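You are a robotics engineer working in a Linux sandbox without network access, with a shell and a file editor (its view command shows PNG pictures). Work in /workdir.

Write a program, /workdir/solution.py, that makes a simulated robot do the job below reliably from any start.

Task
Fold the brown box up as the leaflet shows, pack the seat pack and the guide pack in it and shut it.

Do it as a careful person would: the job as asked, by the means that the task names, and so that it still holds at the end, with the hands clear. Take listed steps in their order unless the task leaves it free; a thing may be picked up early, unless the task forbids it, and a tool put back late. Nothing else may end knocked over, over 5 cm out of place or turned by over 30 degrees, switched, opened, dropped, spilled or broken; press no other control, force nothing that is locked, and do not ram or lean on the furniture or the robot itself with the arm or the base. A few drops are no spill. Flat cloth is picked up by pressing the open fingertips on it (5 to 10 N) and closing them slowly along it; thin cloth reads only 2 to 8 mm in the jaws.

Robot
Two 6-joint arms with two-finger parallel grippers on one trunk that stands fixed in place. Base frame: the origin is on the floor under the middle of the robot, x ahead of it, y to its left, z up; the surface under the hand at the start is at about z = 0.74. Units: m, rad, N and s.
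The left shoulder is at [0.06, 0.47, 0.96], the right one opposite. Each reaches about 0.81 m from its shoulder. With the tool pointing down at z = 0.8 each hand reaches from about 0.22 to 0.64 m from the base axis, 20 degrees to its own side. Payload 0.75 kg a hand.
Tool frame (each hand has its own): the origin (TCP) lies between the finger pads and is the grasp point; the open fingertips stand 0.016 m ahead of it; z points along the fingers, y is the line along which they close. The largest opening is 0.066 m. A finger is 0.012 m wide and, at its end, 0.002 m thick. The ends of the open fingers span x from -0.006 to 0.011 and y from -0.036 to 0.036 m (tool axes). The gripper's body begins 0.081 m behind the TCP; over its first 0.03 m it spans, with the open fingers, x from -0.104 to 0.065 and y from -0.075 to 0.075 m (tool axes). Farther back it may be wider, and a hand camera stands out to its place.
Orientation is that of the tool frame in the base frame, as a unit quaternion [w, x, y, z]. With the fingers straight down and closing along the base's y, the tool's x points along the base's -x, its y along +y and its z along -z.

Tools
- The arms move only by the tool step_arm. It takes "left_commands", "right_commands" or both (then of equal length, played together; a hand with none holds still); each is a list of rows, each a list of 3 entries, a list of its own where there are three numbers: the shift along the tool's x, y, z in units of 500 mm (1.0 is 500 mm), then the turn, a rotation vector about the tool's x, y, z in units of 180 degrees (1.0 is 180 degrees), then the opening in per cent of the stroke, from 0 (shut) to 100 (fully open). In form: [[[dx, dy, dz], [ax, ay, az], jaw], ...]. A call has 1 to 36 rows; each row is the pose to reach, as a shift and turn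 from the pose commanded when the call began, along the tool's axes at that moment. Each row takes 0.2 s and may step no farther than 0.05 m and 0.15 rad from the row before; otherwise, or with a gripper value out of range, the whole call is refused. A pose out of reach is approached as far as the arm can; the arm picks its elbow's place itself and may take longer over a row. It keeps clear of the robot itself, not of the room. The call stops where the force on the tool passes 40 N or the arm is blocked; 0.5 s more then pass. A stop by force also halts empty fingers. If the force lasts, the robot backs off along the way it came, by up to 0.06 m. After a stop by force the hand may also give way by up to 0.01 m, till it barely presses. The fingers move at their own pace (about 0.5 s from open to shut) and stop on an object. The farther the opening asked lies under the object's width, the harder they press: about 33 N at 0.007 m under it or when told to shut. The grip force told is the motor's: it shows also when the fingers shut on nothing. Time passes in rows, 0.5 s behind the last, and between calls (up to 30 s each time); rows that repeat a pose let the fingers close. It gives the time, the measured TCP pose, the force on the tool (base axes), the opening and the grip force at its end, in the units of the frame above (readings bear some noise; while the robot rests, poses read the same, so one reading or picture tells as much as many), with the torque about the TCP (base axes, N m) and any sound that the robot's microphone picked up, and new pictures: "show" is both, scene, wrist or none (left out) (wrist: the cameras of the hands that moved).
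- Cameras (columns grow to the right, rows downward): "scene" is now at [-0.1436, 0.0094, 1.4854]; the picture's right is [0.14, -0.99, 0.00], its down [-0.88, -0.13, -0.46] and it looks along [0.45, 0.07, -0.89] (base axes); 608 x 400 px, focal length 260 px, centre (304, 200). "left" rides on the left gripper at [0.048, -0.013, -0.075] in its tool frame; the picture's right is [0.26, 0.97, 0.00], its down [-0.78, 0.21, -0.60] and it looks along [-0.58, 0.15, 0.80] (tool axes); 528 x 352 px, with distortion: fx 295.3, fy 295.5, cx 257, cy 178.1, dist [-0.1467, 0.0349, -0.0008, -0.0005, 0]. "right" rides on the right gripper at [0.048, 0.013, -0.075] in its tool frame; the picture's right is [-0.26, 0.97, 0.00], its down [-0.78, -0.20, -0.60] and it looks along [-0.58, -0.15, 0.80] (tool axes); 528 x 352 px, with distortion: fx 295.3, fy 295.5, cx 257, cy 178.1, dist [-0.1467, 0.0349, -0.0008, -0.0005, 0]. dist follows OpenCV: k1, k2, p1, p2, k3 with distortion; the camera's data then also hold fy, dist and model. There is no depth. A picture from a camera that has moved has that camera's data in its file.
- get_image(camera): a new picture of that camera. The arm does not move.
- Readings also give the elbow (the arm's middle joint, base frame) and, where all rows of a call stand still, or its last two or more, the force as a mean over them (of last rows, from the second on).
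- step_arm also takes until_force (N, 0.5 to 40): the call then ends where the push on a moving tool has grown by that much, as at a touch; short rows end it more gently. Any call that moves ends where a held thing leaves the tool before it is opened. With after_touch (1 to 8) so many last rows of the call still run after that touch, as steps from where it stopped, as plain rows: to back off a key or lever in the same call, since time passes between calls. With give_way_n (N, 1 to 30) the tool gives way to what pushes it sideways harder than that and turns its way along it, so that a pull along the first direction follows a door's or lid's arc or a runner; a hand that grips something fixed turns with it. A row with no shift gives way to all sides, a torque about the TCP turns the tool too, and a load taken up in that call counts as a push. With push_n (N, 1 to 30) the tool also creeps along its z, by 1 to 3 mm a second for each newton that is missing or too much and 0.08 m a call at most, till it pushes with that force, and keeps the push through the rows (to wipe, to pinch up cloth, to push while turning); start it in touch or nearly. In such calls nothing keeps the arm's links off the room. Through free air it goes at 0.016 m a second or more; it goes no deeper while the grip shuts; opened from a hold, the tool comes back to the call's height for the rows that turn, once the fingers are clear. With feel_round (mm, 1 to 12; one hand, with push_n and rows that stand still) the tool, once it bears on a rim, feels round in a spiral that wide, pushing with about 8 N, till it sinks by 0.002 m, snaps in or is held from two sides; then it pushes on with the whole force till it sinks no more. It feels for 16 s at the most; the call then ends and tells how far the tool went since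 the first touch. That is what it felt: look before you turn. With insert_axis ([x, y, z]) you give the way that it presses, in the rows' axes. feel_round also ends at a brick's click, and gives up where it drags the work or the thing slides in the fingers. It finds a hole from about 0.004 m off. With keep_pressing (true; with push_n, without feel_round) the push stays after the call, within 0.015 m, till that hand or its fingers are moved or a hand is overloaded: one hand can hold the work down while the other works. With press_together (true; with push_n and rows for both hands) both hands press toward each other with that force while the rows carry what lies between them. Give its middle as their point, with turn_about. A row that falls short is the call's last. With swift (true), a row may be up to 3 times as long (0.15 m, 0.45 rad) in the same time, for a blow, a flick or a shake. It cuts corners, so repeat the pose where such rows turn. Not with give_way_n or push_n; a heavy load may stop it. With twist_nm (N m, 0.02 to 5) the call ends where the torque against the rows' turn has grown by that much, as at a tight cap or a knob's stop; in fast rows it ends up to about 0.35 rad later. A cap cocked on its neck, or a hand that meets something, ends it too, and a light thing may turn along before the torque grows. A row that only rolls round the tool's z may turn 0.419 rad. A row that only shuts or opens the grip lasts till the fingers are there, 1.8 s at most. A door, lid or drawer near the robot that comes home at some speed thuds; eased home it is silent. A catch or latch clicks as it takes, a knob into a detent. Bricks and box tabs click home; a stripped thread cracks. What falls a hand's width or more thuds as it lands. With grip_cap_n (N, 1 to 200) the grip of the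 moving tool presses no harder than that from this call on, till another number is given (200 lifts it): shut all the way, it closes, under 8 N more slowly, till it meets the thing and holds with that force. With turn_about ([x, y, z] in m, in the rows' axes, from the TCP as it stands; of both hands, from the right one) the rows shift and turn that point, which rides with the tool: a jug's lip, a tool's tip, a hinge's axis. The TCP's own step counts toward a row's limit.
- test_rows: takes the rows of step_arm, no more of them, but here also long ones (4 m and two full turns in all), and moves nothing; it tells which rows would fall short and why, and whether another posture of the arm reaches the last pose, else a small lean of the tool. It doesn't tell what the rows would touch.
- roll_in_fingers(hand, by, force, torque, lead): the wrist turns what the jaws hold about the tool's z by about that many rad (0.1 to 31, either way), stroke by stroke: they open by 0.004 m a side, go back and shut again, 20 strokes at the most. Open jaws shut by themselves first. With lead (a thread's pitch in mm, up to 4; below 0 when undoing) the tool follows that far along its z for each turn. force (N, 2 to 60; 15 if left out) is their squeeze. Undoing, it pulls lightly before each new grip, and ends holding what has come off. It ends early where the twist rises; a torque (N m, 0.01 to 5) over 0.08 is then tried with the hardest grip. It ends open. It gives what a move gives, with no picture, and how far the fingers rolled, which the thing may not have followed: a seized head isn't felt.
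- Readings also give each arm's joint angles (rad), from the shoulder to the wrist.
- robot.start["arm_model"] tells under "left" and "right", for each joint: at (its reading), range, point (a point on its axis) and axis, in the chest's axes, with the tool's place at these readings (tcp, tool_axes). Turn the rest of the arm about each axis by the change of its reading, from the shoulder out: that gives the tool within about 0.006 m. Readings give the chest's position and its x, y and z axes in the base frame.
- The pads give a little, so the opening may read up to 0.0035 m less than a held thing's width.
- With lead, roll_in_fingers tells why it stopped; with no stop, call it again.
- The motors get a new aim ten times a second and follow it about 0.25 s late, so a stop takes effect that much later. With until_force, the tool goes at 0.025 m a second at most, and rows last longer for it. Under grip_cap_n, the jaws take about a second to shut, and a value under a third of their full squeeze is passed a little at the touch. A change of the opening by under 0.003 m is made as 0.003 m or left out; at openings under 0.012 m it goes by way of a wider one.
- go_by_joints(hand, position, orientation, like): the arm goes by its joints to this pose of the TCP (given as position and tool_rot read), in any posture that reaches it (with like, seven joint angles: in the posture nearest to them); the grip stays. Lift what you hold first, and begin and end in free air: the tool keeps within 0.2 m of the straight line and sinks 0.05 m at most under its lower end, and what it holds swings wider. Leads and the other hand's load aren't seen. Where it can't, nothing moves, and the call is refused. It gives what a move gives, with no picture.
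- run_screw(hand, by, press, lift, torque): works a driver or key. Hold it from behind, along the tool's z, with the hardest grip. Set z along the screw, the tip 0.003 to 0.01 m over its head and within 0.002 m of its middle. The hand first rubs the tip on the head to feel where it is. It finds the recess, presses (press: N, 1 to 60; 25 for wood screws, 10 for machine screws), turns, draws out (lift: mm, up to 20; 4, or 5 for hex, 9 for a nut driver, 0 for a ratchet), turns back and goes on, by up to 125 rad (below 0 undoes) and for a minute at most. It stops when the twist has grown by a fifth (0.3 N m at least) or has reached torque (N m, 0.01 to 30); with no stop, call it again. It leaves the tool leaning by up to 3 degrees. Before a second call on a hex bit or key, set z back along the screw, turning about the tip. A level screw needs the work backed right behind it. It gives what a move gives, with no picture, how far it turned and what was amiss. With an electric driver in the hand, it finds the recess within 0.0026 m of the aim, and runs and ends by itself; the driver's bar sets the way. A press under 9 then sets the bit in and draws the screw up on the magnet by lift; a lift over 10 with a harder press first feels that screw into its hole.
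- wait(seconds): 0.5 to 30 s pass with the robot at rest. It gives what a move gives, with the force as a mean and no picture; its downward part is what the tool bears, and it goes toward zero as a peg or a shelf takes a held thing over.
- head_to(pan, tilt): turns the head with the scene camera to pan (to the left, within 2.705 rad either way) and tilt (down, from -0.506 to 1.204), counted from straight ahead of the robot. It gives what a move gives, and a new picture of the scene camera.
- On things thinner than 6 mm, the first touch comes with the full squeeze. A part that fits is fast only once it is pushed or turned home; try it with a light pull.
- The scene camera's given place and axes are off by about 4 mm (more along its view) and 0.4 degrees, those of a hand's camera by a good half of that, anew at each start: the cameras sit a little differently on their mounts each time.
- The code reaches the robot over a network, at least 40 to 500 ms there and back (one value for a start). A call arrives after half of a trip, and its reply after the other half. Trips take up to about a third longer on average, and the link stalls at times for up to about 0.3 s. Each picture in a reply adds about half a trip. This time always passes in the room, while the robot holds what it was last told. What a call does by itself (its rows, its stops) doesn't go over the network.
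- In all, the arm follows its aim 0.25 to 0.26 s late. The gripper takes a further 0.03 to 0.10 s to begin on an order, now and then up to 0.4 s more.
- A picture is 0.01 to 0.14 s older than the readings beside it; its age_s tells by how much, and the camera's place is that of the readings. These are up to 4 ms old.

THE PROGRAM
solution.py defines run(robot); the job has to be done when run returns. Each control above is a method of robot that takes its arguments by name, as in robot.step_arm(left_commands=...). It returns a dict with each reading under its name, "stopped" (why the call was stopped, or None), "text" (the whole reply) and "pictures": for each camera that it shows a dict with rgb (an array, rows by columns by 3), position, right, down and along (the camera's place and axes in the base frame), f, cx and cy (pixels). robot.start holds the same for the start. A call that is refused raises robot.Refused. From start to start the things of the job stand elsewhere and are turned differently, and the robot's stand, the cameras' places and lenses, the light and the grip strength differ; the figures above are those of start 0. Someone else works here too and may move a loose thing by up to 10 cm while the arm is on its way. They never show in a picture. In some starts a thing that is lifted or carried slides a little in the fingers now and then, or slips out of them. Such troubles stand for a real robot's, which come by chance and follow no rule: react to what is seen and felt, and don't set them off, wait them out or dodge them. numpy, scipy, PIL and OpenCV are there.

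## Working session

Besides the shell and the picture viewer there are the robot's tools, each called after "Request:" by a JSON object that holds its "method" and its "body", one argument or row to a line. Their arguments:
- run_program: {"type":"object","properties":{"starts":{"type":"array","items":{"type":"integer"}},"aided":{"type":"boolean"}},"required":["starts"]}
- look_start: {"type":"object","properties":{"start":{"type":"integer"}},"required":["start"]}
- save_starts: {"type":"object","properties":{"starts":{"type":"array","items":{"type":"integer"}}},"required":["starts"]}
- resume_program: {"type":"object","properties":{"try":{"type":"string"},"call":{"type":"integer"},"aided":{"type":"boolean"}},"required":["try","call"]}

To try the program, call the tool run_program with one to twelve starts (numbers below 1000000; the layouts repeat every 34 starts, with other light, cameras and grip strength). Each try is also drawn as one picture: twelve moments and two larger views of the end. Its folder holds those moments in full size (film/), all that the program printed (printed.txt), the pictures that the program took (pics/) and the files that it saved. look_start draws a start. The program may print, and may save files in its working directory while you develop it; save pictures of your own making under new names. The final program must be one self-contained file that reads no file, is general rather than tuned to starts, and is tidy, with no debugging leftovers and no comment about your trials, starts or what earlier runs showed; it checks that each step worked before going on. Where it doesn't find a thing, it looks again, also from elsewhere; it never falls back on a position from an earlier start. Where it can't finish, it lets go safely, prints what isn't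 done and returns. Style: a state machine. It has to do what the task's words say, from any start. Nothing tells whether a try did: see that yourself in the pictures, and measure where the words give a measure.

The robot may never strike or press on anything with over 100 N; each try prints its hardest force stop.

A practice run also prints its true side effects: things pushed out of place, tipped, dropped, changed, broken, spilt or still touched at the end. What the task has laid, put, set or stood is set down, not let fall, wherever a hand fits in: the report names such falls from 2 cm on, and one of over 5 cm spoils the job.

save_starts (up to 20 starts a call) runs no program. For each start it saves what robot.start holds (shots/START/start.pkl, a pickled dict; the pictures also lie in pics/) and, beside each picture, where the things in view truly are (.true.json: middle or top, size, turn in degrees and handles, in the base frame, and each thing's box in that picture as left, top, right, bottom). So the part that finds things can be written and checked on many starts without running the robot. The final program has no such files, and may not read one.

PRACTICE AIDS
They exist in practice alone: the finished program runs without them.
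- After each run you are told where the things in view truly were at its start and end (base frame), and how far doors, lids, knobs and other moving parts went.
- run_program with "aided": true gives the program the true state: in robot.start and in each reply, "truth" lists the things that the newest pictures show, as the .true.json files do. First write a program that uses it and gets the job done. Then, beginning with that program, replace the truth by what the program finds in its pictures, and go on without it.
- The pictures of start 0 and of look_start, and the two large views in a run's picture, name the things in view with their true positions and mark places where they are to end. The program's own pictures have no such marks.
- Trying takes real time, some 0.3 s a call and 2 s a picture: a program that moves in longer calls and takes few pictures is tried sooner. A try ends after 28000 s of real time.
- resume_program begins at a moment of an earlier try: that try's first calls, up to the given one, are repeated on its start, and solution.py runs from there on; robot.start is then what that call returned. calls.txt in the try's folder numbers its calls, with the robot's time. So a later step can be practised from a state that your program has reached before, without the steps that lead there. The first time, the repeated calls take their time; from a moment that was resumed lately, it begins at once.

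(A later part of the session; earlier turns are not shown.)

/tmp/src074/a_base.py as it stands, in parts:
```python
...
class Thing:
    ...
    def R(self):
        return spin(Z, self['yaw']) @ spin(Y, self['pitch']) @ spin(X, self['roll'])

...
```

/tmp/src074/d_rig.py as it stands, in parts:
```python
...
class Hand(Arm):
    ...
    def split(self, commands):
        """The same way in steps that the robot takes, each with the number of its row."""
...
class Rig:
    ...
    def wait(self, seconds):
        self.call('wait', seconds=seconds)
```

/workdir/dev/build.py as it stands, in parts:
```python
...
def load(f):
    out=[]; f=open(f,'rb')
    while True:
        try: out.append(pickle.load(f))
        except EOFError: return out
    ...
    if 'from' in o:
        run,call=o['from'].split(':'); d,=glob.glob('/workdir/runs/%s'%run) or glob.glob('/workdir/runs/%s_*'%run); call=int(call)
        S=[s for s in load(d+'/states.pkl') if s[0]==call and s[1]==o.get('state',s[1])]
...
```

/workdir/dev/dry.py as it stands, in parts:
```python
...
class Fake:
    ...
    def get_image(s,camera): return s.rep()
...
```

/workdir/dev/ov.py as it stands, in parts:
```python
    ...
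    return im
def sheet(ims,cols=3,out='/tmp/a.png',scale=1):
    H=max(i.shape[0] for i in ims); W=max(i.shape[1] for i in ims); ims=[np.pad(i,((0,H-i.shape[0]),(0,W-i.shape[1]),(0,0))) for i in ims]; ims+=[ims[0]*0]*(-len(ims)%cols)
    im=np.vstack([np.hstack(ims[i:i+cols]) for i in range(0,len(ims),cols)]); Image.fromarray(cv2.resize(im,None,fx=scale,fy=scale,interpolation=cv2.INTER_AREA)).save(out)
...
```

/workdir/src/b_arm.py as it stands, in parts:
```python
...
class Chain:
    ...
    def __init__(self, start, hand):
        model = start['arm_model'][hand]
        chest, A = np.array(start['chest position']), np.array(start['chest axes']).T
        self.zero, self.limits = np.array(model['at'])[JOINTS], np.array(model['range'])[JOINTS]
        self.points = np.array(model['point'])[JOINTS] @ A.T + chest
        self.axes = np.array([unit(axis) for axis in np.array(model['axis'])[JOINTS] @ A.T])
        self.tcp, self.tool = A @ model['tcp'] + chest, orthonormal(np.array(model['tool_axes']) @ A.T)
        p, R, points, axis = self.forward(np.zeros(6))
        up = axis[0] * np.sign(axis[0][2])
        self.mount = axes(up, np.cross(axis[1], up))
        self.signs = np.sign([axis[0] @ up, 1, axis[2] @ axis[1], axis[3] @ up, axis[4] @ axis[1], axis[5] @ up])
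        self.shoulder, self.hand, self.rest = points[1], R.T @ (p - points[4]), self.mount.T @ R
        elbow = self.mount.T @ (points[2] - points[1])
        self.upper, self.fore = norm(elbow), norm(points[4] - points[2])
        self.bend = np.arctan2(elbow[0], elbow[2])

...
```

Request:
{"method": "run_program", "body": {
  "starts": [24,25,26,27,28,29,30,31,32,33],
  "aided": false
}}

```text
start 24: the program ran to its end; ended at 1097 s after 431 calls; force stops 1, the hardest at 40 N; side effects: none; picture: runs/074_start24/film.png
truly, at the start (base frame, m): brown box middle [0.408, -0.241, 0.741], turned 162.0 degrees; seat pack middle [0.306, 0.057, 0.752], turned 150.0 degrees; brown box inside top [0.407, -0.242, 0.743], turned 162.0 degrees; guide pack middle [0.564, 0.161, 0.75], turned 124.0 degrees; brown box right front ear middle [0.341, -0.118, 0.741], turned to -0.0 degrees (shut 90.0, open 0.0); brown box inner wall middle [0.453, -0.105, 0.741], turned to 0.0 degrees (shut 90.0, open 0.0); brown box right side middle [0.31, -0.208, 0.741], turned to 0.0 degrees (shut 90.0, open 0.0); brown box wall top middle [0.446, -0.129, 0.741], turned to -0.0 degrees (shut 90.0, open 0.0); brown box front wall middle [0.438, -0.152, 0.741], turned to -0.0 degrees (shut 90.0, open 0.0); brown box right back ear middle [0.281, -0.296, 0.741], turned to 0.0 degrees (shut 90.0, open 0.0); brown box back wall middle [0.378, -0.329, 0.741], turned to -0.0 degrees (shut 90.0, open 0.0); brown box right lid wing middle [0.261, -0.386, 0.741], turned to 0.0 degrees (shut 90.0, open 0.0); brown box left side middle [0.506, -0.273, 0.741], turned to 0.0 degrees (shut 90.0, open 0.0); brown box left front ear middle [0.536, -0.183, 0.741], turned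 to -0.0 degrees (shut 90.0, open 0.0); brown box lid middle [0.35, -0.413, 0.741], turned to 0.0 degrees (shut 90.0, open 0.0); brown box left back ear middle [0.476, -0.361, 0.741], turned to 0.0 degrees (shut 90.0, open 0.0)
truly, at the end (base frame, m): brown box inside top [0.368, 0.023, 0.743], turned -180.0 degrees; brown box wall top middle [0.368, 0.093, 0.784], turned to 91.4 degrees (shut 90.0, open 0.0); brown box front wall middle [0.368, 0.096, 0.763], turned to 89.3 degrees (shut 90.0, open 0.0); brown box back wall middle [0.368, -0.048, 0.763], turned to 89.0 degrees (shut 90.0, open 0.0); brown box inner wall middle [0.368, 0.089, 0.763], turned to 87.7 degrees (shut 90.0, open 0.0); brown box lid middle [0.368, 0.019, 0.782], turned to 93.0 degrees (shut 90.0, open 0.0); brown box right side middle [0.286, 0.024, 0.763], turned to 89.5 degrees (shut 90.0, open 0.0); leaflet middle [0.708, -0.282, 0.873], turned -93.0 degrees; brown box left side middle [0.45, 0.025, 0.763], turned to 89.5 degrees (shut 90.0, open 0.0)
truly, parts that move: brown box right front ear turns from 90 (shut) to 0 (open) degrees: -0 at the start, -25.8 to 145.8 on the way, 89.5 at the end; brown box inner wall turns from 90 (shut) to 0 (open) degrees: 0 at the start, 0 to 121.5 on the way, 87.7 at the end; brown box right side turns from 90 (shut) to 0 (open) degrees: 0 at the start, 0 to 145.2 on the way, 89.5 at the end; brown box wall top turns from 90 (shut) to 0 (open) degrees: -0 at the start, -0.1 to 95.1 on the way, 91.4 at the end; brown box front wall turns from 90 (shut) to 0 (open) degrees: -0 at the start, -4.6 to 90.7 on the way, 89.3 at the end; brown box right back ear turns from 90 (shut) to 0 (open) degrees: 0 at the start, -10.9 to 146.2 on the way,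 89.5 at the end; brown box back wall turns from 90 (shut) to 0 (open) degrees: -0 at the start, -0.9 to 90.6 on the way, 89 at the end; brown box right lid wing turns from 90 (shut) to 0 (open) degrees: 0 at the start, 0 to 144.7 on the way, 87.5 at the end
pack: the left hand reads a width of 0.0 mm

start 25: the program ran to its end; ended at 1235 s after 451 calls; force stops 3, the hardest at 40 N; side effects: none; picture: runs/074_start25/film.png
truly, at the start (base frame, m): brown box middle [0.364, -0.237, 0.741], turned 53.0 degrees; seat pack middle [0.31, 0.22, 0.752], turned -136.0 degrees; brown box inside top [0.362, -0.236, 0.743], turned 53.0 degrees; guide pack middle [0.418, 0.239, 0.75], turned 19.0 degrees; brown box left side middle [0.302, -0.319, 0.741], turned to 0.0 degrees (shut 90.0, open 0.0); brown box back wall middle [0.289, -0.181, 0.741], turned to -0.0 degrees (shut 90.0, open 0.0); brown box front wall middle [0.439, -0.293, 0.741], turned to -0.0 degrees (shut 90.0, open 0.0); brown box left back ear middle [0.228, -0.264, 0.741], turned to 0.0 degrees (shut 90.0, open 0.0); brown box right side middle [0.426, -0.154, 0.741], turned to 0.0 degrees (shut 90.0, open 0.0); brown box wall top middle [0.458, -0.307, 0.741], turned to -0.0 degrees (shut 90.0, open 0.0); brown box left front ear middle [0.378, -0.376, 0.741], turned to -0.0 degrees (shut 90.0, open 0.0); brown box right back ear middle [0.351, -0.099, 0.741], turned to 0.0 degrees (shut 90.0, open 0.0); brown box inner wall middle [0.478, -0.322, 0.741], turned to 0.0 degrees (shut 90.0, open 0.0); brown box right lid wing middle [0.272, -0.052, 0.741], turned to 0.0 degrees (shut 90.0, open 0.0); brown box right front ear middle [0.502, -0.211, 0.741], turned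 to -0.0 degrees (shut 90.0, open 0.0); brown box lid middle [0.219, -0.128, 0.741], turned to -0.0 degrees (shut 90.0, open 0.0)
truly, at the end (base frame, m): brown box inside top [0.375, 0.027, 0.743], turned -180.0 degrees; brown box wall top middle [0.375, 0.097, 0.784], turned to 90.7 degrees (shut 90.0, open 0.0); brown box front wall middle [0.375, 0.101, 0.763], turned to 89.3 degrees (shut 90.0, open 0.0); brown box back wall middle [0.376, -0.043, 0.763], turned to 89.0 degrees (shut 90.0, open 0.0); brown box inner wall middle [0.375, 0.094, 0.763], turned to 88.3 degrees (shut 90.0, open 0.0); brown box lid middle [0.375, 0.023, 0.781], turned to 93.8 degrees (shut 90.0, open 0.0); brown box right side middle [0.294, 0.028, 0.763], turned to 89.6 degrees (shut 90.0, open 0.0); brown box left side middle [0.457, 0.029, 0.763], turned to 89.5 degrees (shut 90.0, open 0.0); leaflet middle [0.673, -0.086, 0.873], turned -98.0 degrees
truly, parts that move: brown box left side turns from 90 (shut) to 0 (open) degrees: 0 at the start, 0 to 142.7 on the way, 89.5 at the end; brown box back wall turns from 90 (shut) to 0 (open) degrees: -0 at the start, -0.9 to 90.6 on the way, 89 at the end; brown box front wall turns from 90 (shut) to 0 (open) degrees: -0 at the start, -4.3 to 90.8 on the way, 89.3 at the end; brown box left back ear turns from 90 (shut) to 0 (open) degrees: 0 at the start, -19.2 to 146.6 on the way, 87 at the end; brown box right side turns from 90 (shut) to 0 (open) degrees: 0 at the start, 0 to 140.9 on the way, 89.6 at the end; brown box wall top turns from 90 (shut) to 0 (open) degrees: -0 at the start, -0.1 to 95.1 on the way, 90.7 at the end; brown box left front ear turns from 90 (shut) to 0 (open) degrees: -0 at the start, -19.2 to 145.2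 on the way, 89.5 at the end; brown box right back ear turns from 90 (shut) to 0 (open) degrees: 0 at the start, -13.6 to 145.9 on the way, 90.9 at the end

start 26: the program ran to its end; ended at 1072 s after 402 calls; force stops 2, the hardest at 40 N; side effects: none; picture: runs/074_start26/film.png
truly, at the start (base frame, m): brown box middle [0.509, -0.175, 0.741], turned -174.0 degrees; seat pack middle [0.444, 0.222, 0.752], turned 55.0 degrees; brown box inside top [0.509, -0.177, 0.743], turned -174.0 degrees; guide pack middle [0.537, 0.156, 0.75], turned 154.0 degrees; brown box right front ear middle [0.396, -0.092, 0.741], turned to -0.0 degrees (shut 90.0, open 0.0); brown box right side middle [0.406, -0.187, 0.741], turned to 0.0 degrees (shut 90.0, open 0.0); brown box inner wall middle [0.493, -0.034, 0.741], turned to 0.0 degrees (shut 90.0, open 0.0); brown box right back ear middle [0.417, -0.279, 0.741], turned to 0.0 degrees (shut 90.0, open 0.0); brown box front wall middle [0.499, -0.083, 0.741], turned to -0.0 degrees (shut 90.0, open 0.0); brown box wall top middle [0.496, -0.058, 0.741], turned to -0.0 degrees (shut 90.0, open 0.0); brown box back wall middle [0.519, -0.268, 0.741], turned to -0.0 degrees (shut 90.0, open 0.0); brown box right lid wing middle [0.437, -0.368, 0.741], turned to 0.0 degrees (shut 90.0, open 0.0); brown box left front ear middle [0.601, -0.069, 0.741], turned to -0.0 degrees (shut 90.0, open 0.0); brown box left side middle [0.612, -0.164, 0.741], turned to 0.0 degrees (shut 90.0, open 0.0); brown box lid middle [0.529, -0.356, 0.741], turned to 0.0 degrees (shut 90.0, open 0.0); brown box left back ear middle [0.622, -0.256, 0.741], turned to 0.0 degrees (shut 90.0, open 0.0)
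truly, at the end (base frame, m): brown box wall top middle [0.364, 0.098, 0.785], turned to 90.4 degrees (shut 90.0, open 0.0); brown box front wall middle [0.364, 0.101, 0.763], turned to 89.3 degrees (shut 90.0, open 0.0); brown box back wall middle [0.365, -0.043, 0.763], turned to 88.0 degrees (shut 90.0, open 0.0); brown box inner wall middle [0.364, 0.094, 0.763], turned to 88.7 degrees (shut 90.0, open 0.0); brown box lid flap middle [0.364, 0.09, 0.767], turned to 87.5 degrees (shut 90.0, open 0.0); brown box lid middle [0.364, 0.023, 0.784], turned to 92.2 degrees (shut 90.0, open 0.0); brown box right lid wing middle [0.287, 0.025, 0.768], turned to 87.5 degrees (shut 90.0, open 0.0); brown box right side middle [0.283, 0.029, 0.763], turned to 90.0 degrees (shut 90.0, open 0.0); brown box left side middle [0.446, 0.029, 0.763], turned to 89.5 degrees (shut 90.0, open 0.0)
truly, parts that move: brown box right front ear turns from 90 (shut) to 0 (open) degrees: -0 at the start, -19.5 to 145.8 on the way, 89.5 at the end; brown box right side turns from 90 (shut) to 0 (open) degrees: 0 at the start, 0 to 142.9 on the way, 90 at the end; brown box inner wall turns from 90 (shut) to 0 (open) degrees: 0 at the start, 0 to 121.9 on the way, 88.7 at the end; brown box right back ear turns from 90 (shut) to 0 (open) degrees: 0 at the start, -19.5 to 146.8 on the way, 89.4 at the end; brown box front wall turns from 90 (shut) to 0 (open) degrees: -0 at the start, -2.9 to 90.9 on the way, 89.3 at the end; brown box wall top turns from 90 (shut) to 0 (open) degrees: -0 at the start, -0.1 to 94 on the way, 90.4 at the end; brown box back wall turns from 90 (shut) to 0 (open) degrees: -0 at the start, -1.1 to 90.6 on the way, 88 at the end; brown box right lid wing turns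 from 90 (shut) to 0 (open) degrees: 0 at the start, 0 to 144.7 on the way, 87.5 at the end

start 27: the program ran to its end; ended at 1152 s after 484 calls; force stops 3, the hardest at 40 N; side effects: none; picture: runs/074_start27/film.png
truly, at the start (base frame, m): brown box middle [0.478, -0.174, 0.741], turned 40.0 degrees; seat pack middle [0.342, 0.134, 0.752], turned -116.0 degrees; brown box inside top [0.477, -0.173, 0.743], turned 40.0 degrees; guide pack middle [0.477, 0.109, 0.75], turned -26.0 degrees; brown box left side middle [0.399, -0.24, 0.741], turned to 0.0 degrees (shut 90.0, open 0.0); brown box left back ear middle [0.34, -0.168, 0.741], turned to 0.0 degrees (shut 90.0, open 0.0); brown box back wall middle [0.419, -0.102, 0.741], turned to -0.0 degrees (shut 90.0, open 0.0); brown box left front ear middle [0.459, -0.313, 0.741], turned to -0.0 degrees (shut 90.0, open 0.0); brown box front wall middle [0.538, -0.246, 0.741], turned to -0.0 degrees (shut 90.0, open 0.0); brown box wall top middle [0.553, -0.265, 0.741], turned to -0.0 degrees (shut 90.0, open 0.0); brown box inner wall middle [0.569, -0.284, 0.741], turned to 0.0 degrees (shut 90.0, open 0.0); brown box right side middle [0.558, -0.109, 0.741], turned to 0.0 degrees (shut 90.0, open 0.0); brown box left lid wing middle [0.289, -0.092, 0.741], turned to 0.0 degrees (shut 90.0, open 0.0); brown box lid middle [0.363, -0.034, 0.741], turned to 0.0 degrees (shut 90.0, open 0.0); brown box lid flap middle [0.31, 0.03, 0.741], turned to 0.0 degrees (shut 90.0, open 0.0); brown box right back ear middle [0.499, -0.037, 0.741], turned to 0.0 degrees (shut 90.0, open 0.0)
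truly, at the end (base frame, m): brown box wall top middle [0.373, 0.096, 0.784], turned to 90.8 degrees (shut 90.0, open 0.0); brown box back wall middle [0.373, -0.046, 0.763], turned to 87.0 degrees (shut 90.0, open 0.0); brown box front wall middle [0.373, 0.099, 0.763], turned to 89.3 degrees (shut 90.0, open 0.0); brown box lid flap middle [0.373, 0.087, 0.769], turned to 87.0 degrees (shut 90.0, open 0.0); brown box inner wall middle [0.373, 0.092, 0.763], turned to 88.2 degrees (shut 90.0, open 0.0); brown box lid middle [0.373, 0.02, 0.785], turned to 92.2 degrees (shut 90.0, open 0.0); brown box right lid wing middle [0.295, 0.023, 0.769], turned to 87.4 degrees (shut 90.0, open 0.0); brown box right side middle [0.291, 0.027, 0.763], turned to 89.5 degrees (shut 90.0, open 0.0); brown box left side middle [0.455, 0.027, 0.763], turned to 89.5 degrees (shut 90.0, open 0.0); leaflet middle [0.757, -0.232, 0.873], turned -83.0 degrees
truly, parts that move: brown box left side turns from 90 (shut) to 0 (open) degrees: 0 at the start, 0 to 142.4 on the way, 89.5 at the end; brown box left back ear turns from 90 (shut) to 0 (open) degrees: 0 at the start, -18.3 to 147.2 on the way, 89.3 at the end; brown box back wall turns from 90 (shut) to 0 (open) degrees: -0 at the start, -1 to 90.6 on the way, 87 at the end; brown box left front ear turns from 90 (shut) to 0 (open) degrees: -0 at the start, -18.3 to 146.3 on the way, 89.6 at the end; brown box front wall turns from 90 (shut) to 0 (open) degrees: -0 at the start, -1.5 to 90.6 on the way, 89.3 at the end; brown box wall top turns from 90 (shut) to 0 (open) degrees: -0 at the start, -0.1 to 95.1 on the way, 90.8 at the end; brown box inner wall turns from 90 (shut) to 0 (open) degrees: 0 at the start, 0 to 123.3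 on the way, 88.2 at the end; brown box right side turns from 90 (shut) to 0 (open) degrees: 0 at the start, 0 to 143.9 on the way, 89.5 at the end
pack: the left hand reads a width of 0.0 mm

start 28: the program ran to its end; ended at 1058 s after 443 calls; force stops 4, the hardest at 40 N; side effects: none; picture: runs/074_start28/film.png
truly, at the start (base frame, m): brown box middle [0.375, -0.112, 0.741], turned 175.0 degrees; seat pack middle [0.341, 0.096, 0.752], turned -162.0 degrees; brown box inside top [0.375, -0.114, 0.743], turned 175.0 degrees; guide pack middle [0.444, 0.185, 0.75], turned 24.0 degrees; brown box inner wall middle [0.386, 0.03, 0.741], turned to 0.0 degrees (shut 90.0, open 0.0); brown box right side middle [0.272, -0.104, 0.741], turned to 0.0 degrees (shut 90.0, open 0.0); brown box wall top middle [0.384, 0.005, 0.741], turned to -0.0 degrees (shut 90.0, open 0.0); brown box right front ear middle [0.28, -0.009, 0.741], turned to -0.0 degrees (shut 90.0, open 0.0); brown box right back ear middle [0.265, -0.197, 0.741], turned to 0.0 degrees (shut 90.0, open 0.0); brown box front wall middle [0.382, -0.019, 0.741], turned to -0.0 degrees (shut 90.0, open 0.0); brown box back wall middle [0.368, -0.205, 0.741], turned to -0.0 degrees (shut 90.0, open 0.0); brown box left front ear middle [0.485, -0.026, 0.741], turned to -0.0 degrees (shut 90.0, open 0.0); brown box right lid wing middle [0.268, -0.288, 0.741], turned to 0.0 degrees (shut 90.0, open 0.0); brown box left side middle [0.478, -0.121, 0.741], turned to 0.0 degrees (shut 90.0, open 0.0); brown box lid middle [0.361, -0.293, 0.741], turned to 0.0 degrees (shut 90.0, open 0.0); brown box left back ear middle [0.47, -0.213, 0.741], turned to 0.0 degrees (shut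 90.0, open 0.0)
truly, at the end (base frame, m): brown box inside top [0.38, 0.028, 0.743], turned 179.0 degrees; brown box wall top middle [0.381, 0.098, 0.784], turned to 91.2 degrees (shut 90.0, open 0.0); brown box front wall middle [0.381, 0.102, 0.763], turned to 89.3 degrees (shut 90.0, open 0.0); brown box back wall middle [0.38, -0.042, 0.763], turned to 90.3 degrees (shut 90.0, open 0.0); brown box inner wall middle [0.381, 0.094, 0.763], turned to 87.9 degrees (shut 90.0, open 0.0); brown box lid middle [0.38, 0.025, 0.781], turned to 92.6 degrees (shut 90.0, open 0.0); brown box right lid wing middle [0.303, 0.028, 0.765], turned to 87.5 degrees (shut 90.0, open 0.0); brown box right side middle [0.299, 0.031, 0.763], turned to 89.5 degrees (shut 90.0, open 0.0); brown box left side middle [0.462, 0.029, 0.763], turned to 89.5 degrees (shut 90.0, open 0.0); leaflet middle [0.682, -0.12, 0.873], turned -97.0 degrees
truly, parts that move: brown box inner wall turns from 90 (shut) to 0 (open) degrees: 0 at the start, 0 to 121.7 on the way, 87.9 at the end; brown box right side turns from 90 (shut) to 0 (open) degrees: 0 at the start, 0 to 141.2 on the way, 89.5 at the end; brown box wall top turns from 90 (shut) to 0 (open) degrees: -0 at the start, -0.1 to 95.1 on the way, 91.2 at the end; brown box right front ear turns from 90 (shut) to 0 (open) degrees: -0 at the start, -14.2 to 146.2 on the way, 89.5 at the end; brown box right back ear turns from 90 (shut) to 0 (open) degrees: 0 at the start, -1.9 to 146.8 on the way, 89.7 at the end; brown box front wall turns from 90 (shut) to 0 (open) degrees: -0 at the start, -5.7 to 90.6 on the way, 89.3 at the end; brown box back wall turns from 90 (shut) to 0 (open) degrees: -0 at the start, -0.9 to 90.6 on the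 way, 90.3 at the end; brown box left front ear turns from 90 (shut) to 0 (open) degrees: -0 at the start, -23.4 to 143.6 on the way, 89.5 at the end
clear_table: the seat pack is not where it was

start 29: the program ran to its end; ended at 1016 s after 390 calls; force stops 3, the hardest at 40 N; side effects: none; picture: runs/074_start29/film.png
truly, at the start (base frame, m): brown box middle [0.492, -0.076, 0.741], turned -177.0 degrees; seat pack middle [0.411, 0.245, 0.752], turned 54.0 degrees; brown box inside top [0.492, -0.078, 0.743], turned -177.0 degrees; guide pack middle [0.505, 0.172, 0.75], turned 98.0 degrees; brown box right side middle [0.389, -0.082, 0.741], turned to 0.0 degrees (shut 90.0, open 0.0); brown box right back ear middle [0.394, -0.174, 0.741], turned to 0.0 degrees (shut 90.0, open 0.0); brown box right front ear middle [0.384, 0.014, 0.741], turned to -0.0 degrees (shut 90.0, open 0.0); brown box back wall middle [0.497, -0.169, 0.741], turned to -0.0 degrees (shut 90.0, open 0.0); brown box right lid wing middle [0.409, -0.265, 0.741], turned to 0.0 degrees (shut 90.0, open 0.0); brown box front wall middle [0.487, 0.017, 0.741], turned to -0.0 degrees (shut 90.0, open 0.0); brown box inner wall middle [0.484, 0.067, 0.741], turned to 0.0 degrees (shut 90.0, open 0.0); brown box wall top middle [0.485, 0.042, 0.741], turned to -0.0 degrees (shut 90.0, open 0.0); brown box lid middle [0.502, -0.257, 0.741], turned to 0.0 degrees (shut 90.0, open 0.0); brown box left side middle [0.595, -0.07, 0.741], turned to 0.0 degrees (shut 90.0, open 0.0); brown box left back ear middle [0.6, -0.163, 0.741], turned to 0.0 degrees (shut 90.0, open 0.0); brown box left front ear middle [0.589, 0.025, 0.741], turned to -0.0 degrees (shut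 90.0, open 0.0)
truly, at the end (base frame, m): brown box inside top [0.373, 0.028, 0.743], turned 180.0 degrees; brown box wall top middle [0.373, 0.098, 0.785], turned to 90.3 degrees (shut 90.0, open 0.0); brown box front wall middle [0.373, 0.101, 0.763], turned to 89.3 degrees (shut 90.0, open 0.0); brown box back wall middle [0.373, -0.042, 0.763], turned to 89.2 degrees (shut 90.0, open 0.0); brown box inner wall middle [0.373, 0.094, 0.763], turned to 88.8 degrees (shut 90.0, open 0.0); brown box lid middle [0.373, 0.024, 0.781], turned to 93.6 degrees (shut 90.0, open 0.0); brown box right lid wing middle [0.295, 0.026, 0.765], turned to 87.5 degrees (shut 90.0, open 0.0); brown box right side middle [0.291, 0.03, 0.763], turned to 89.6 degrees (shut 90.0, open 0.0); brown box left side middle [0.454, 0.029, 0.763], turned to 89.5 degrees (shut 90.0, open 0.0)
truly, parts that move: brown box right side turns from 90 (shut) to 0 (open) degrees: 0 at the start, 0 to 140.7 on the way, 89.6 at the end; brown box right back ear turns from 90 (shut) to 0 (open) degrees: 0 at the start, -13.2 to 146 on the way, 89.5 at the end; brown box right front ear turns from 90 (shut) to 0 (open) degrees: -0 at the start, -13 to 146.4 on the way, 89.5 at the end; brown box back wall turns from 90 (shut) to 0 (open) degrees: -0 at the start, -0.9 to 90.6 on the way, 89.2 at the end; brown box right lid wing turns from 90 (shut) to 0 (open) degrees: 0 at the start, -0.1 to 145 on the way, 87.5 at the end; brown box front wall turns from 90 (shut) to 0 (open) degrees: -0 at the start, -4.3 to 90.9 on the way, 89.3 at the end; brown box inner wall turns from 90 (shut) to 0 (open) degrees: 0 at the start, 0 to 122.1 on the way, 88.8 at the end; brown box wall top turns from 90 (shut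) to 0 (open) degrees: -0 at the start, -0.1 to 94.7 on the way, 90.3 at the end

start 30: the program ran to its end; ended at 1076 s after 413 calls; force stops 2, the hardest at 40 N; side effects: none; picture: runs/074_start30/film.png
truly, at the start (base frame, m): brown box middle [0.351, -0.226, 0.741], turned -179.0 degrees; seat pack middle [0.313, 0.166, 0.752], turned -140.0 degrees; brown box inside top [0.351, -0.228, 0.743], turned -179.0 degrees; guide pack middle [0.402, 0.108, 0.75], turned 178.0 degrees; brown box back wall middle [0.353, -0.319, 0.741], turned to -0.0 degrees (shut 90.0, open 0.0); brown box left back ear middle [0.456, -0.317, 0.741], turned to 0.0 degrees (shut 90.0, open 0.0); brown box lid middle [0.355, -0.407, 0.741], turned to 0.0 degrees (shut 90.0, open 0.0); brown box left lid wing middle [0.448, -0.408, 0.741], turned to 0.0 degrees (shut 90.0, open 0.0); brown box left side middle [0.454, -0.224, 0.741], turned to 0.0 degrees (shut 90.0, open 0.0); brown box right back ear middle [0.25, -0.321, 0.741], turned to 0.0 degrees (shut 90.0, open 0.0); brown box right lid wing middle [0.262, -0.412, 0.741], turned to 0.0 degrees (shut 90.0, open 0.0); brown box lid flap middle [0.356, -0.491, 0.741], turned to 0.0 degrees (shut 90.0, open 0.0); brown box inner wall middle [0.348, -0.084, 0.741], turned to 0.0 degrees (shut 90.0, open 0.0); brown box right side middle [0.248, -0.228, 0.741], turned to 0.0 degrees (shut 90.0, open 0.0); brown box wall top middle [0.348, -0.108, 0.741], turned to -0.0 degrees (shut 90.0, open 0.0); brown box front wall middle [0.349, -0.133, 0.741], turned to -0.0 degrees (shut 90.0, open 0.0)
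truly, at the end (base frame, m): brown box inside top [0.372, 0.025, 0.743], turned 180.0 degrees; brown box wall top middle [0.373, 0.095, 0.785], turned to 90.5 degrees (shut 90.0, open 0.0); brown box front wall middle [0.373, 0.098, 0.763], turned to 89.3 degrees (shut 90.0, open 0.0); brown box back wall middle [0.372, -0.046, 0.763], turned to 89.6 degrees (shut 90.0, open 0.0); brown box inner wall middle [0.373, 0.091, 0.763], turned to 88.5 degrees (shut 90.0, open 0.0); leaflet middle [0.649, -0.152, 0.873], turned -101.0 degrees; brown box lid middle [0.372, 0.021, 0.781], turned to 93.2 degrees (shut 90.0, open 0.0); brown box right side middle [0.291, 0.026, 0.763], turned to 89.5 degrees (shut 90.0, open 0.0); brown box left side middle [0.454, 0.026, 0.763], turned to 89.4 degrees (shut 90.0, open 0.0)
truly, parts that move: brown box back wall turns from 90 (shut) to 0 (open) degrees: -0 at the start, -0.9 to 90.6 on the way, 89.6 at the end; brown box left back ear turns from 90 (shut) to 0 (open) degrees: 0 at the start, -23 to 147.4 on the way, 89.5 at the end; brown box lid turns from 90 (shut) to 0 (open) degrees: 0 at the start, -2.4 to 93.5 on the way, 93.2 at the end; brown box left lid wing turns from 90 (shut) to 0 (open) degrees: 0 at the start, 0 to 144 on the way, 87.5 at the end; brown box left side turns from 90 (shut) to 0 (open) degrees: 0 at the start, 0 to 144.2 on the way, 89.4 at the end; brown box right back ear turns from 90 (shut) to 0 (open) degrees: 0 at the start, -9.3 to 145.8 on the way, 89.5 at the end; brown box right lid wing turns from 90 (shut) to 0 (open) degrees: 0 at the start, 0 to 144.4 on the way, 87.5 at the end; brown box lid flap turns from 90 (shut) to 0 (open) degrees: 0 at the start, -15.4 to 132.9 on the way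, 86.9 at the end

start 31: the program ran to its end; ended at 1163 s after 409 calls; force stops 1, the hardest at 40 N; side effects: none; picture: runs/074_start31/film.png
truly, at the start (base frame, m): brown box middle [0.401, -0.123, 0.741], turned 176.0 degrees; seat pack middle [0.311, 0.24, 0.752], turned -22.0 degrees; brown box inside top [0.401, -0.125, 0.743], turned 176.0 degrees; guide pack middle [0.486, 0.213, 0.75], turned 150.0 degrees; brown box right side middle [0.299, -0.116, 0.741], turned to 0.0 degrees (shut 90.0, open 0.0); brown box right front ear middle [0.305, -0.021, 0.741], turned to -0.0 degrees (shut 90.0, open 0.0); brown box front wall middle [0.408, -0.03, 0.741], turned to -0.0 degrees (shut 90.0, open 0.0); brown box wall top middle [0.409, -0.005, 0.741], turned to -0.0 degrees (shut 90.0, open 0.0); brown box right back ear middle [0.293, -0.209, 0.741], turned to 0.0 degrees (shut 90.0, open 0.0); brown box back wall middle [0.395, -0.216, 0.741], turned to -0.0 degrees (shut 90.0, open 0.0); brown box inner wall middle [0.411, 0.019, 0.741], turned to 0.0 degrees (shut 90.0, open 0.0); brown box left side middle [0.504, -0.13, 0.741], turned to 0.0 degrees (shut 90.0, open 0.0); brown box left front ear middle [0.51, -0.034, 0.741], turned to -0.0 degrees (shut 90.0, open 0.0); brown box left back ear middle [0.498, -0.222, 0.741], turned to 0.0 degrees (shut 90.0, open 0.0); brown box right lid wing middle [0.296, -0.3, 0.741], turned to 0.0 degrees (shut 90.0, open 0.0); brown box lid middle [0.39, -0.304, 0.741], turned to 0.0 degrees (shut 90.0, open 0.0)
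truly, at the end (base frame, m): brown box inside top [0.373, 0.03, 0.743], turned -180.0 degrees; brown box wall top middle [0.373, 0.101, 0.784], turned to 91.3 degrees (shut 90.0, open 0.0); brown box front wall middle [0.373, 0.104, 0.763], turned to 89.3 degrees (shut 90.0, open 0.0); brown box back wall middle [0.374, -0.04, 0.763], turned to 89.6 degrees (shut 90.0, open 0.0); brown box inner wall middle [0.373, 0.097, 0.763], turned to 87.7 degrees (shut 90.0, open 0.0); brown box lid middle [0.373, 0.027, 0.782], turned to 92.9 degrees (shut 90.0, open 0.0); brown box right side middle [0.292, 0.031, 0.763], turned to 89.6 degrees (shut 90.0, open 0.0); leaflet middle [0.683, -0.168, 0.873], turned -104.0 degrees; brown box left side middle [0.455, 0.033, 0.763], turned to 89.5 degrees (shut 90.0, open 0.0)
truly, parts that move: brown box right side turns from 90 (shut) to 0 (open) degrees: 0 at the start, 0 to 145 on the way, 89.6 at the end; brown box right front ear turns from 90 (shut) to 0 (open) degrees: -0 at the start, -25.4 to 145.7 on the way, 89.5 at the end; brown box front wall turns from 90 (shut) to 0 (open) degrees: -0 at the start, -5.4 to 90.7 on the way, 89.3 at the end; brown box wall top turns from 90 (shut) to 0 (open) degrees: -0 at the start, -0.1 to 95.1 on the way, 91.3 at the end; brown box right back ear turns from 90 (shut) to 0 (open) degrees: 0 at the start, -25.4 to 146.6 on the way, 89.5 at the end; brown box back wall turns from 90 (shut) to 0 (open) degrees: -0 at the start, -1.1 to 90.6 on the way, 89.6 at the end; brown box inner wall turns from 90 (shut) to 0 (open) degrees: 0 at the start, 0 to 122.3 on the way, 87.7 at the end; brown box left side turns from 90 (shut) to 0 (open) degrees: 0 at the start, 0 to 144 on the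 way, 89.5 at the end
raise_sides: the right fingertips are not on the card

start 32: the program ran to its end; ended at 1079 s after 443 calls; force stops 2, the hardest at 40 N; side effects: none; picture: runs/074_start32/film.png
truly, at the start (base frame, m): brown box middle [0.475, -0.171, 0.741], turned 165.0 degrees; seat pack middle [0.342, 0.245, 0.752], turned -62.0 degrees; brown box inside top [0.474, -0.173, 0.743], turned 165.0 degrees; guide pack middle [0.431, 0.158, 0.75], turned 98.0 degrees; brown box right back ear middle [0.351, -0.233, 0.741], turned to 0.0 degrees (shut 90.0, open 0.0); brown box right side middle [0.375, -0.144, 0.741], turned to 0.0 degrees (shut 90.0, open 0.0); brown box back wall middle [0.45, -0.261, 0.741], turned to -0.0 degrees (shut 90.0, open 0.0); brown box right lid wing middle [0.336, -0.324, 0.741], turned to 0.0 degrees (shut 90.0, open 0.0); brown box lid middle [0.427, -0.346, 0.741], turned to 0.0 degrees (shut 90.0, open 0.0); brown box right front ear middle [0.401, -0.052, 0.741], turned to -0.0 degrees (shut 90.0, open 0.0); brown box front wall middle [0.499, -0.081, 0.741], turned to -0.0 degrees (shut 90.0, open 0.0); brown box left back ear middle [0.549, -0.288, 0.741], turned to 0.0 degrees (shut 90.0, open 0.0); brown box wall top middle [0.506, -0.057, 0.741], turned to -0.0 degrees (shut 90.0, open 0.0); brown box left side middle [0.574, -0.199, 0.741], turned to 0.0 degrees (shut 90.0, open 0.0); brown box lid flap middle [0.405, -0.427, 0.741], turned to 0.0 degrees (shut 90.0, open 0.0); brown box left lid wing middle [0.516, -0.373, 0.741], turned to 0.0 degrees (shut 90.0, open 0.0)
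truly, at the end (base frame, m): brown box inside top [0.364, 0.03, 0.743], turned -178.0 degrees; brown box wall top middle [0.361, 0.1, 0.784], turned to 90.7 degrees (shut 90.0, open 0.0); brown box front wall middle [0.361, 0.103, 0.763], turned to 89.3 degrees (shut 90.0, open 0.0); brown box back wall middle [0.366, -0.04, 0.763], turned to 89.3 degrees (shut 90.0, open 0.0); brown box inner wall middle [0.362, 0.096, 0.763], turned to 88.3 degrees (shut 90.0, open 0.0); brown box lid middle [0.364, 0.026, 0.781], turned to 93.6 degrees (shut 90.0, open 0.0); brown box right side middle [0.282, 0.029, 0.763], turned to 89.5 degrees (shut 90.0, open 0.0); brown box left side middle [0.445, 0.034, 0.763], turned to 89.6 degrees (shut 90.0, open 0.0)
truly, parts that move: brown box right back ear turns from 90 (shut) to 0 (open) degrees: 0 at the start, -18 to 146.4 on the way, 89.7 at the end; brown box right side turns from 90 (shut) to 0 (open) degrees: 0 at the start, 0 to 142.3 on the way, 89.5 at the end; brown box back wall turns from 90 (shut) to 0 (open) degrees: -0 at the start, -0.9 to 90.6 on the way, 89.3 at the end; brown box right lid wing turns from 90 (shut) to 0 (open) degrees: 0 at the start, 0 to 144.8 on the way, 87.5 at the end; brown box lid turns from 90 (shut) to 0 (open) degrees: 0 at the start, -1.6 to 93.7 on the way, 93.6 at the end; brown box right front ear turns from 90 (shut) to 0 (open) degrees: -0 at the start, -18 to 147 on the way, 89.5 at the end; brown box front wall turns from 90 (shut) to 0 (open) degrees: -0 at the start, -7.7 to 91 on the way, 89.3 at the end; brown box left back ear turns from 90 (shut) to 0 (open) degrees: 0 at the start, -23.3 to 146.9 on the way, 90.7 at the end
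pack: the guide pack is not where it was

start 33: the program ran to its end; ended at 1183 s after 423 calls; force stops 3, the hardest at 40 N; side effects: none; picture: runs/074_start33/film.png
truly, at the start (base frame, m): brown box middle [0.445, -0.096, 0.741], turned -157.0 degrees; seat pack middle [0.414, 0.231, 0.752], turned -55.0 degrees; brown box inside top [0.446, -0.097, 0.743], turned -157.0 degrees; guide pack middle [0.514, 0.193, 0.75], turned 177.0 degrees; brown box right side middle [0.35, -0.136, 0.741], turned to 0.0 degrees (shut 90.0, open 0.0); brown box right front ear middle [0.313, -0.048, 0.741], turned to -0.0 degrees (shut 90.0, open 0.0); brown box front wall middle [0.409, -0.01, 0.741], turned to -0.0 degrees (shut 90.0, open 0.0); brown box right back ear middle [0.386, -0.221, 0.741], turned to 0.0 degrees (shut 90.0, open 0.0); brown box wall top middle [0.4, 0.013, 0.741], turned to -0.0 degrees (shut 90.0, open 0.0); brown box inner wall middle [0.39, 0.036, 0.741], turned to 0.0 degrees (shut 90.0, open 0.0); brown box back wall middle [0.481, -0.182, 0.741], turned to -0.0 degrees (shut 90.0, open 0.0); brown box left side middle [0.54, -0.056, 0.741], turned to 0.0 degrees (shut 90.0, open 0.0); brown box left front ear middle [0.503, 0.032, 0.741], turned to -0.0 degrees (shut 90.0, open 0.0); brown box right lid wing middle [0.43, -0.301, 0.741], turned to 0.0 degrees (shut 90.0, open 0.0); brown box lid middle [0.515, -0.263, 0.741], turned to 0.0 degrees (shut 90.0, open 0.0); brown box left back ear middle [0.576, -0.141, 0.741], turned to 0.0 degrees (shut 90.0, open 0.0)
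truly, at the end (base frame, m): brown box inside top [0.372, 0.024, 0.743], turned -180.0 degrees; brown box wall top middle [0.372, 0.095, 0.785], turned to 90.4 degrees (shut 90.0, open 0.0); brown box front wall middle [0.372, 0.098, 0.763], turned to 89.3 degrees (shut 90.0, open 0.0); brown box back wall middle [0.372, -0.046, 0.763], turned to 88.9 degrees (shut 90.0, open 0.0); brown box inner wall middle [0.372, 0.091, 0.763], turned to 88.7 degrees (shut 90.0, open 0.0); brown box lid middle [0.372, 0.02, 0.781], turned to 93.9 degrees (shut 90.0, open 0.0); brown box right lid wing middle [0.294, 0.022, 0.765], turned to 87.5 degrees (shut 90.0, open 0.0); brown box right side middle [0.29, 0.026, 0.763], turned to 89.5 degrees (shut 90.0, open 0.0); brown box left side middle [0.454, 0.026, 0.763], turned to 89.5 degrees (shut 90.0, open 0.0); leaflet middle [0.73, -0.133, 0.873], turned -80.0 degrees
truly, parts that move: brown box right side turns from 90 (shut) to 0 (open) degrees: 0 at the start, 0 to 143.1 on the way, 89.5 at the end; brown box right front ear turns from 90 (shut) to 0 (open) degrees: -0 at the start, -20.1 to 146.1 on the way, 89.5 at the end; brown box front wall turns from 90 (shut) to 0 (open) degrees: -0 at the start, -4.1 to 90.6 on the way, 89.3 at the end; brown box right back ear turns from 90 (shut) to 0 (open) degrees: 0 at the start, -6.8 to 146.4 on the way, 89.5 at the end; brown box wall top turns from 90 (shut) to 0 (open) degrees: -0 at the start, -0.1 to 94.6 on the way, 90.4 at the end; brown box inner wall turns from 90 (shut) to 0 (open) degrees: 0 at the start, 0 to 121.5 on the way, 88.7 at the end; brown box back wall turns from 90 (shut) to 0 (open) degrees: -0 at the start, -0.9 to 90.6 on the way, 88.9 at the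 end; brown box left side turns from 90 (shut) to 0 (open) degrees: 0 at the start, 0 to 143.3 on the way, 89.5 at the end
pack: stopped in row 11 (left hand): the held thing left the tool; the commanded pose is now the measured one
```

```bash
cd /workdir; for d in runs/074_*; do echo "$d: $(cat $d/printed.txt | cut -c1-150 | head -8)"; done; ls runs/074_start24 runs/074_start24/film; ls runs/074_start24/pics | tail -5
```

```text
runs/074_start24: pack: the left hand reads a width of 0.0 mm
runs/074_start25: 
runs/074_start26: 
runs/074_start27: pack: the left hand reads a width of 0.0 mm
runs/074_start28: clear_table: the seat pack is not where it was
runs/074_start29: 
runs/074_start30: 
runs/074_start31: raise_sides: the right fingertips are not on the card
runs/074_start32: pack: the guide pack is not where it was
runs/074_start33: pack: stopped in row 11 (left hand): the held thing left the tool; the commanded pose is now the measured one
runs/074_start24:
calls.txt
film
film.png
pics
printed.txt
solution.py

runs/074_start24/film:
00_0s.png
01_107s.png
02_272s.png
03_502s.png
04_587s.png
05_752s.png
06_875s.png
07_913s.png
08_933s.png
09_943s.png
10_975s.png
11_1097s.png
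452_scene.png
453_left.json
453_left.png
454_right.json
454_right.png
```

```bash
cd /workdir && cat > dev/ends.py <<'EOF'
"""ends.py RUN: the head's picture before the lid is swung over, and its last one, for each start"""
import sys,glob,json,cv2,numpy as np
tiles=[]
def crop(f):
    j=json.load(open(f[:-4]+'.json')); R=np.array([j[k] for k in('right','down','along')]); s=R@(np.array([.38,.04,.76])-j['position']); u,v=(j['f']*s[:2]/s[2]+[j['cx'],j['cy']]).astype(int)
    return cv2.resize(cv2.imread(f)[v-50:v+40,u-95:u+85],None,fx=1.7,fy=1.7,interpolation=cv2.INTER_CUBIC)
for d in sorted(glob.glob('/workdir/runs/%s_*'%sys.argv[1])):
    F=sorted(glob.glob(d+'/pics/*_scene.png')); t=np.vstack([crop(F[-3]),crop(F[-1])]); cv2.putText(t,d.split('start')[1],(3,16),0,.55,(0,0,255),2); tiles.append(t)
c=(len(tiles)+1)//2; tiles+=[tiles[0]*0]*(-len(tiles)%c)
cv2.imwrite('/tmp/a.png',np.vstack([np.hstack(tiles[i:i+c]) for i in range(0,len(tiles),c)]))
EOF
python3 dev/ends.py 074
```

```text
(no output)
```

View /tmp/a.png

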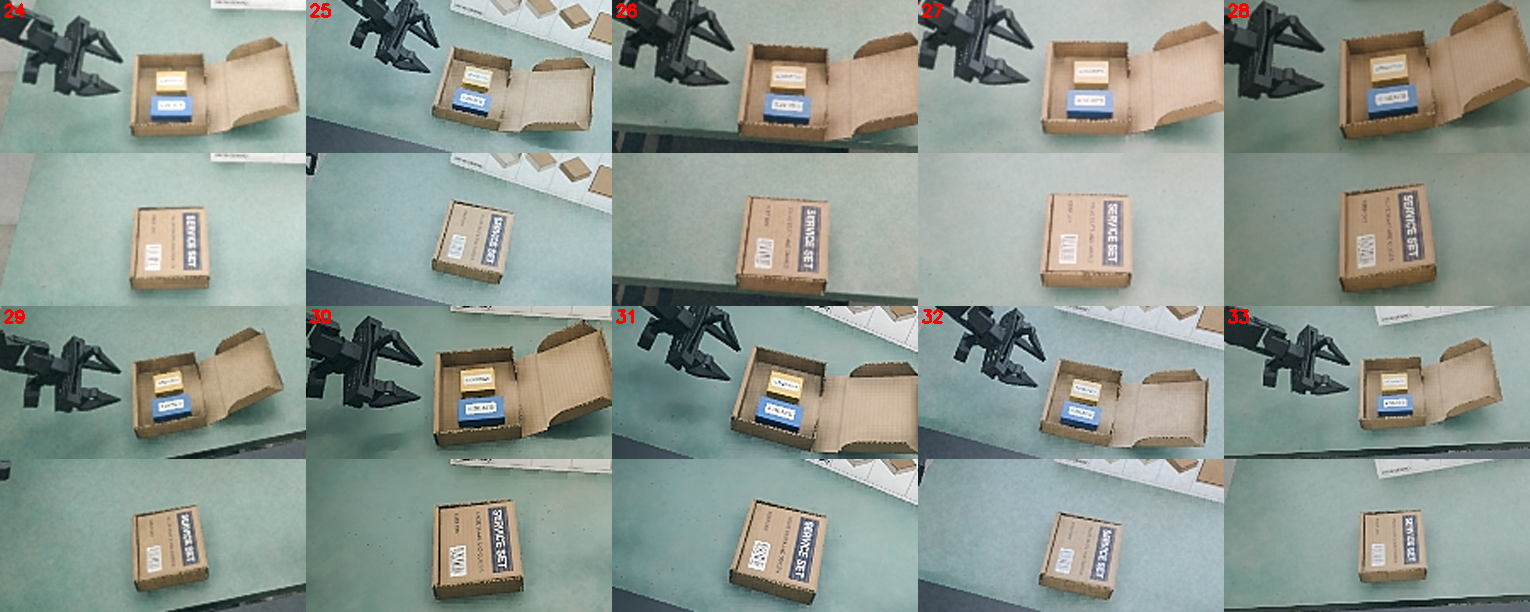

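View /workdir/runs/074_start27/film.png

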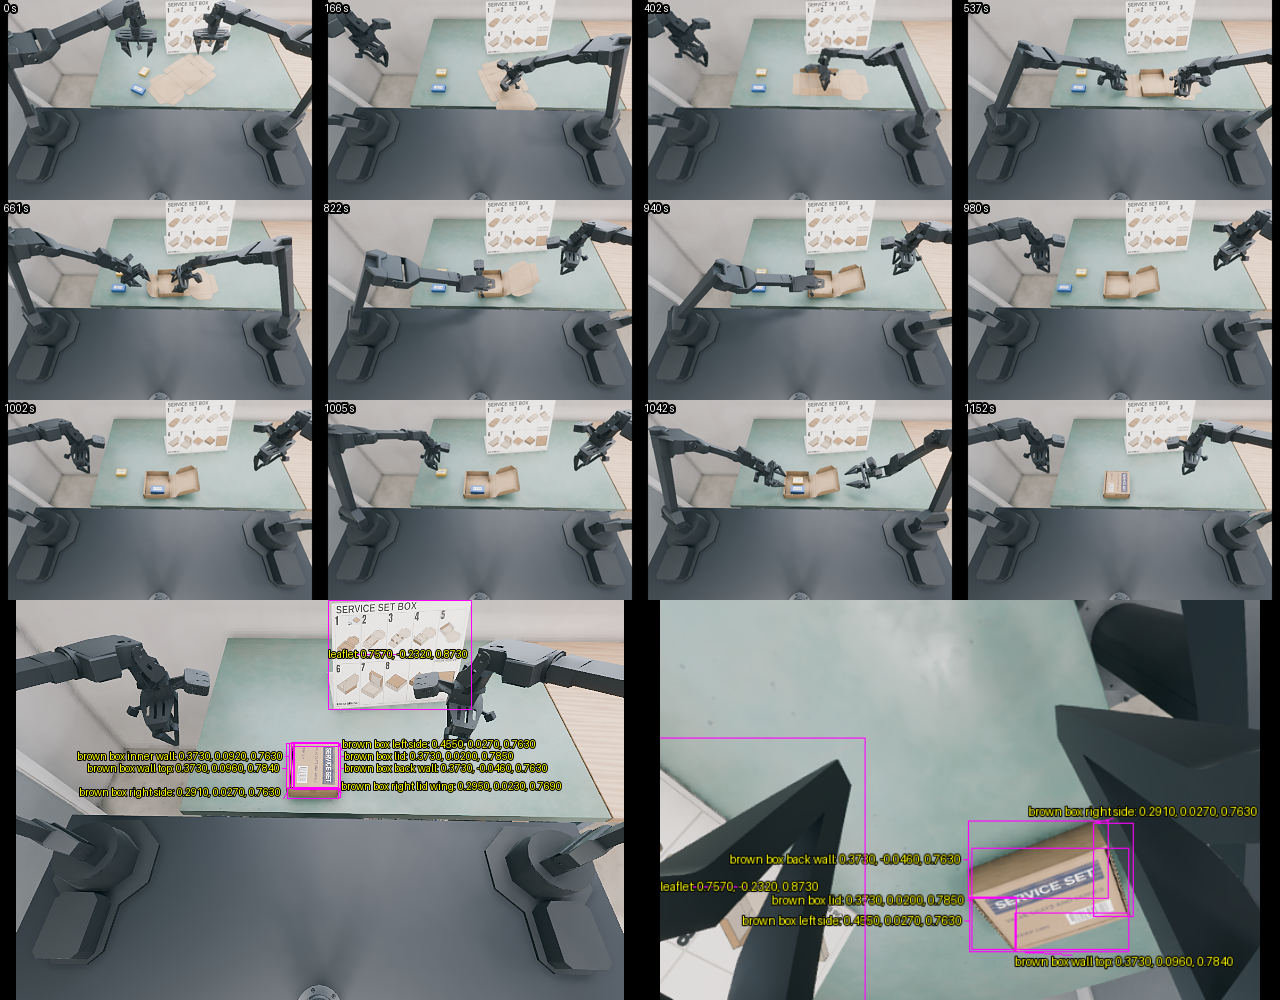

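```bash
cd /workdir && cp solution.py /tmp/solution_074.py && head -c 900 runs/074_start31/calls.txt; echo; tail -3 runs/074_start27/calls.txt | cut -c1-200; grep -n -i "stop\|thud" runs/074_start{31,33,24,27}/calls.txt | cut -c1-220 | head -20
cat > solution.py <<'EOF'
def run(robot):
    for i in range(7):
        r = robot.get_image(camera='scene')
        T = {t['name']: t.get('now') for t in r['truth']}
        print(i * 30, T.get('brown box back wall'), T.get('brown box lid'), T.get('brown box wall top'))
        robot.wait(seconds=30)
EOF
```

```text
1 1.6 s go_by_joints
2 3.6 s go_by_joints
3 3.9 s get_image
4 5.0 s get_image
5 5.7 s get_image
6 9.6 s step_arm
7 9.9 s get_image
8 10.4 s get_image
9 13.5 s step_arm
10 13.8 s get_image
11 14.2 s get_image
12 17.3 s step_arm
13 17.6 s get_image
14 18.1 s get_image
15 21.2 s step_arm
16 21.5 s get_image
17 22.0 s get_image
18 24.9 s step_arm
19 25.2 s get_image
20 25.7 s get_image
21 31.4 s step_arm
22 31.7 s get_image
23 32.1 s get_image
24 35.5 s step_arm
25 35.9 s get_image
26 36.4 s get_image
27 38.8 s go_by_joints
28 42.0 s step_arm
29 42.3 s get_image
30 42.8 s get_image
31 45.9 s step_arm
32 46.1 s get_image
33 46.6 s get_image
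34 49.7 s step_arm
35 50.0 s get_image
36 50.5 s get_image
37 53.6 s step_arm
38 53.8 s get_image
39 54.3 s get_image
40 57.4 s step_arm
41 57.7 s get_image
42 58.2 s get_image
43 63.9 s step_arm
44 64.2 s get_image
45 64.7 s get_image
46 68.0 s step_arm
4
482 1152.0 s get_image
483 1152.2 s get_image
484 1152.3 s get_image
```

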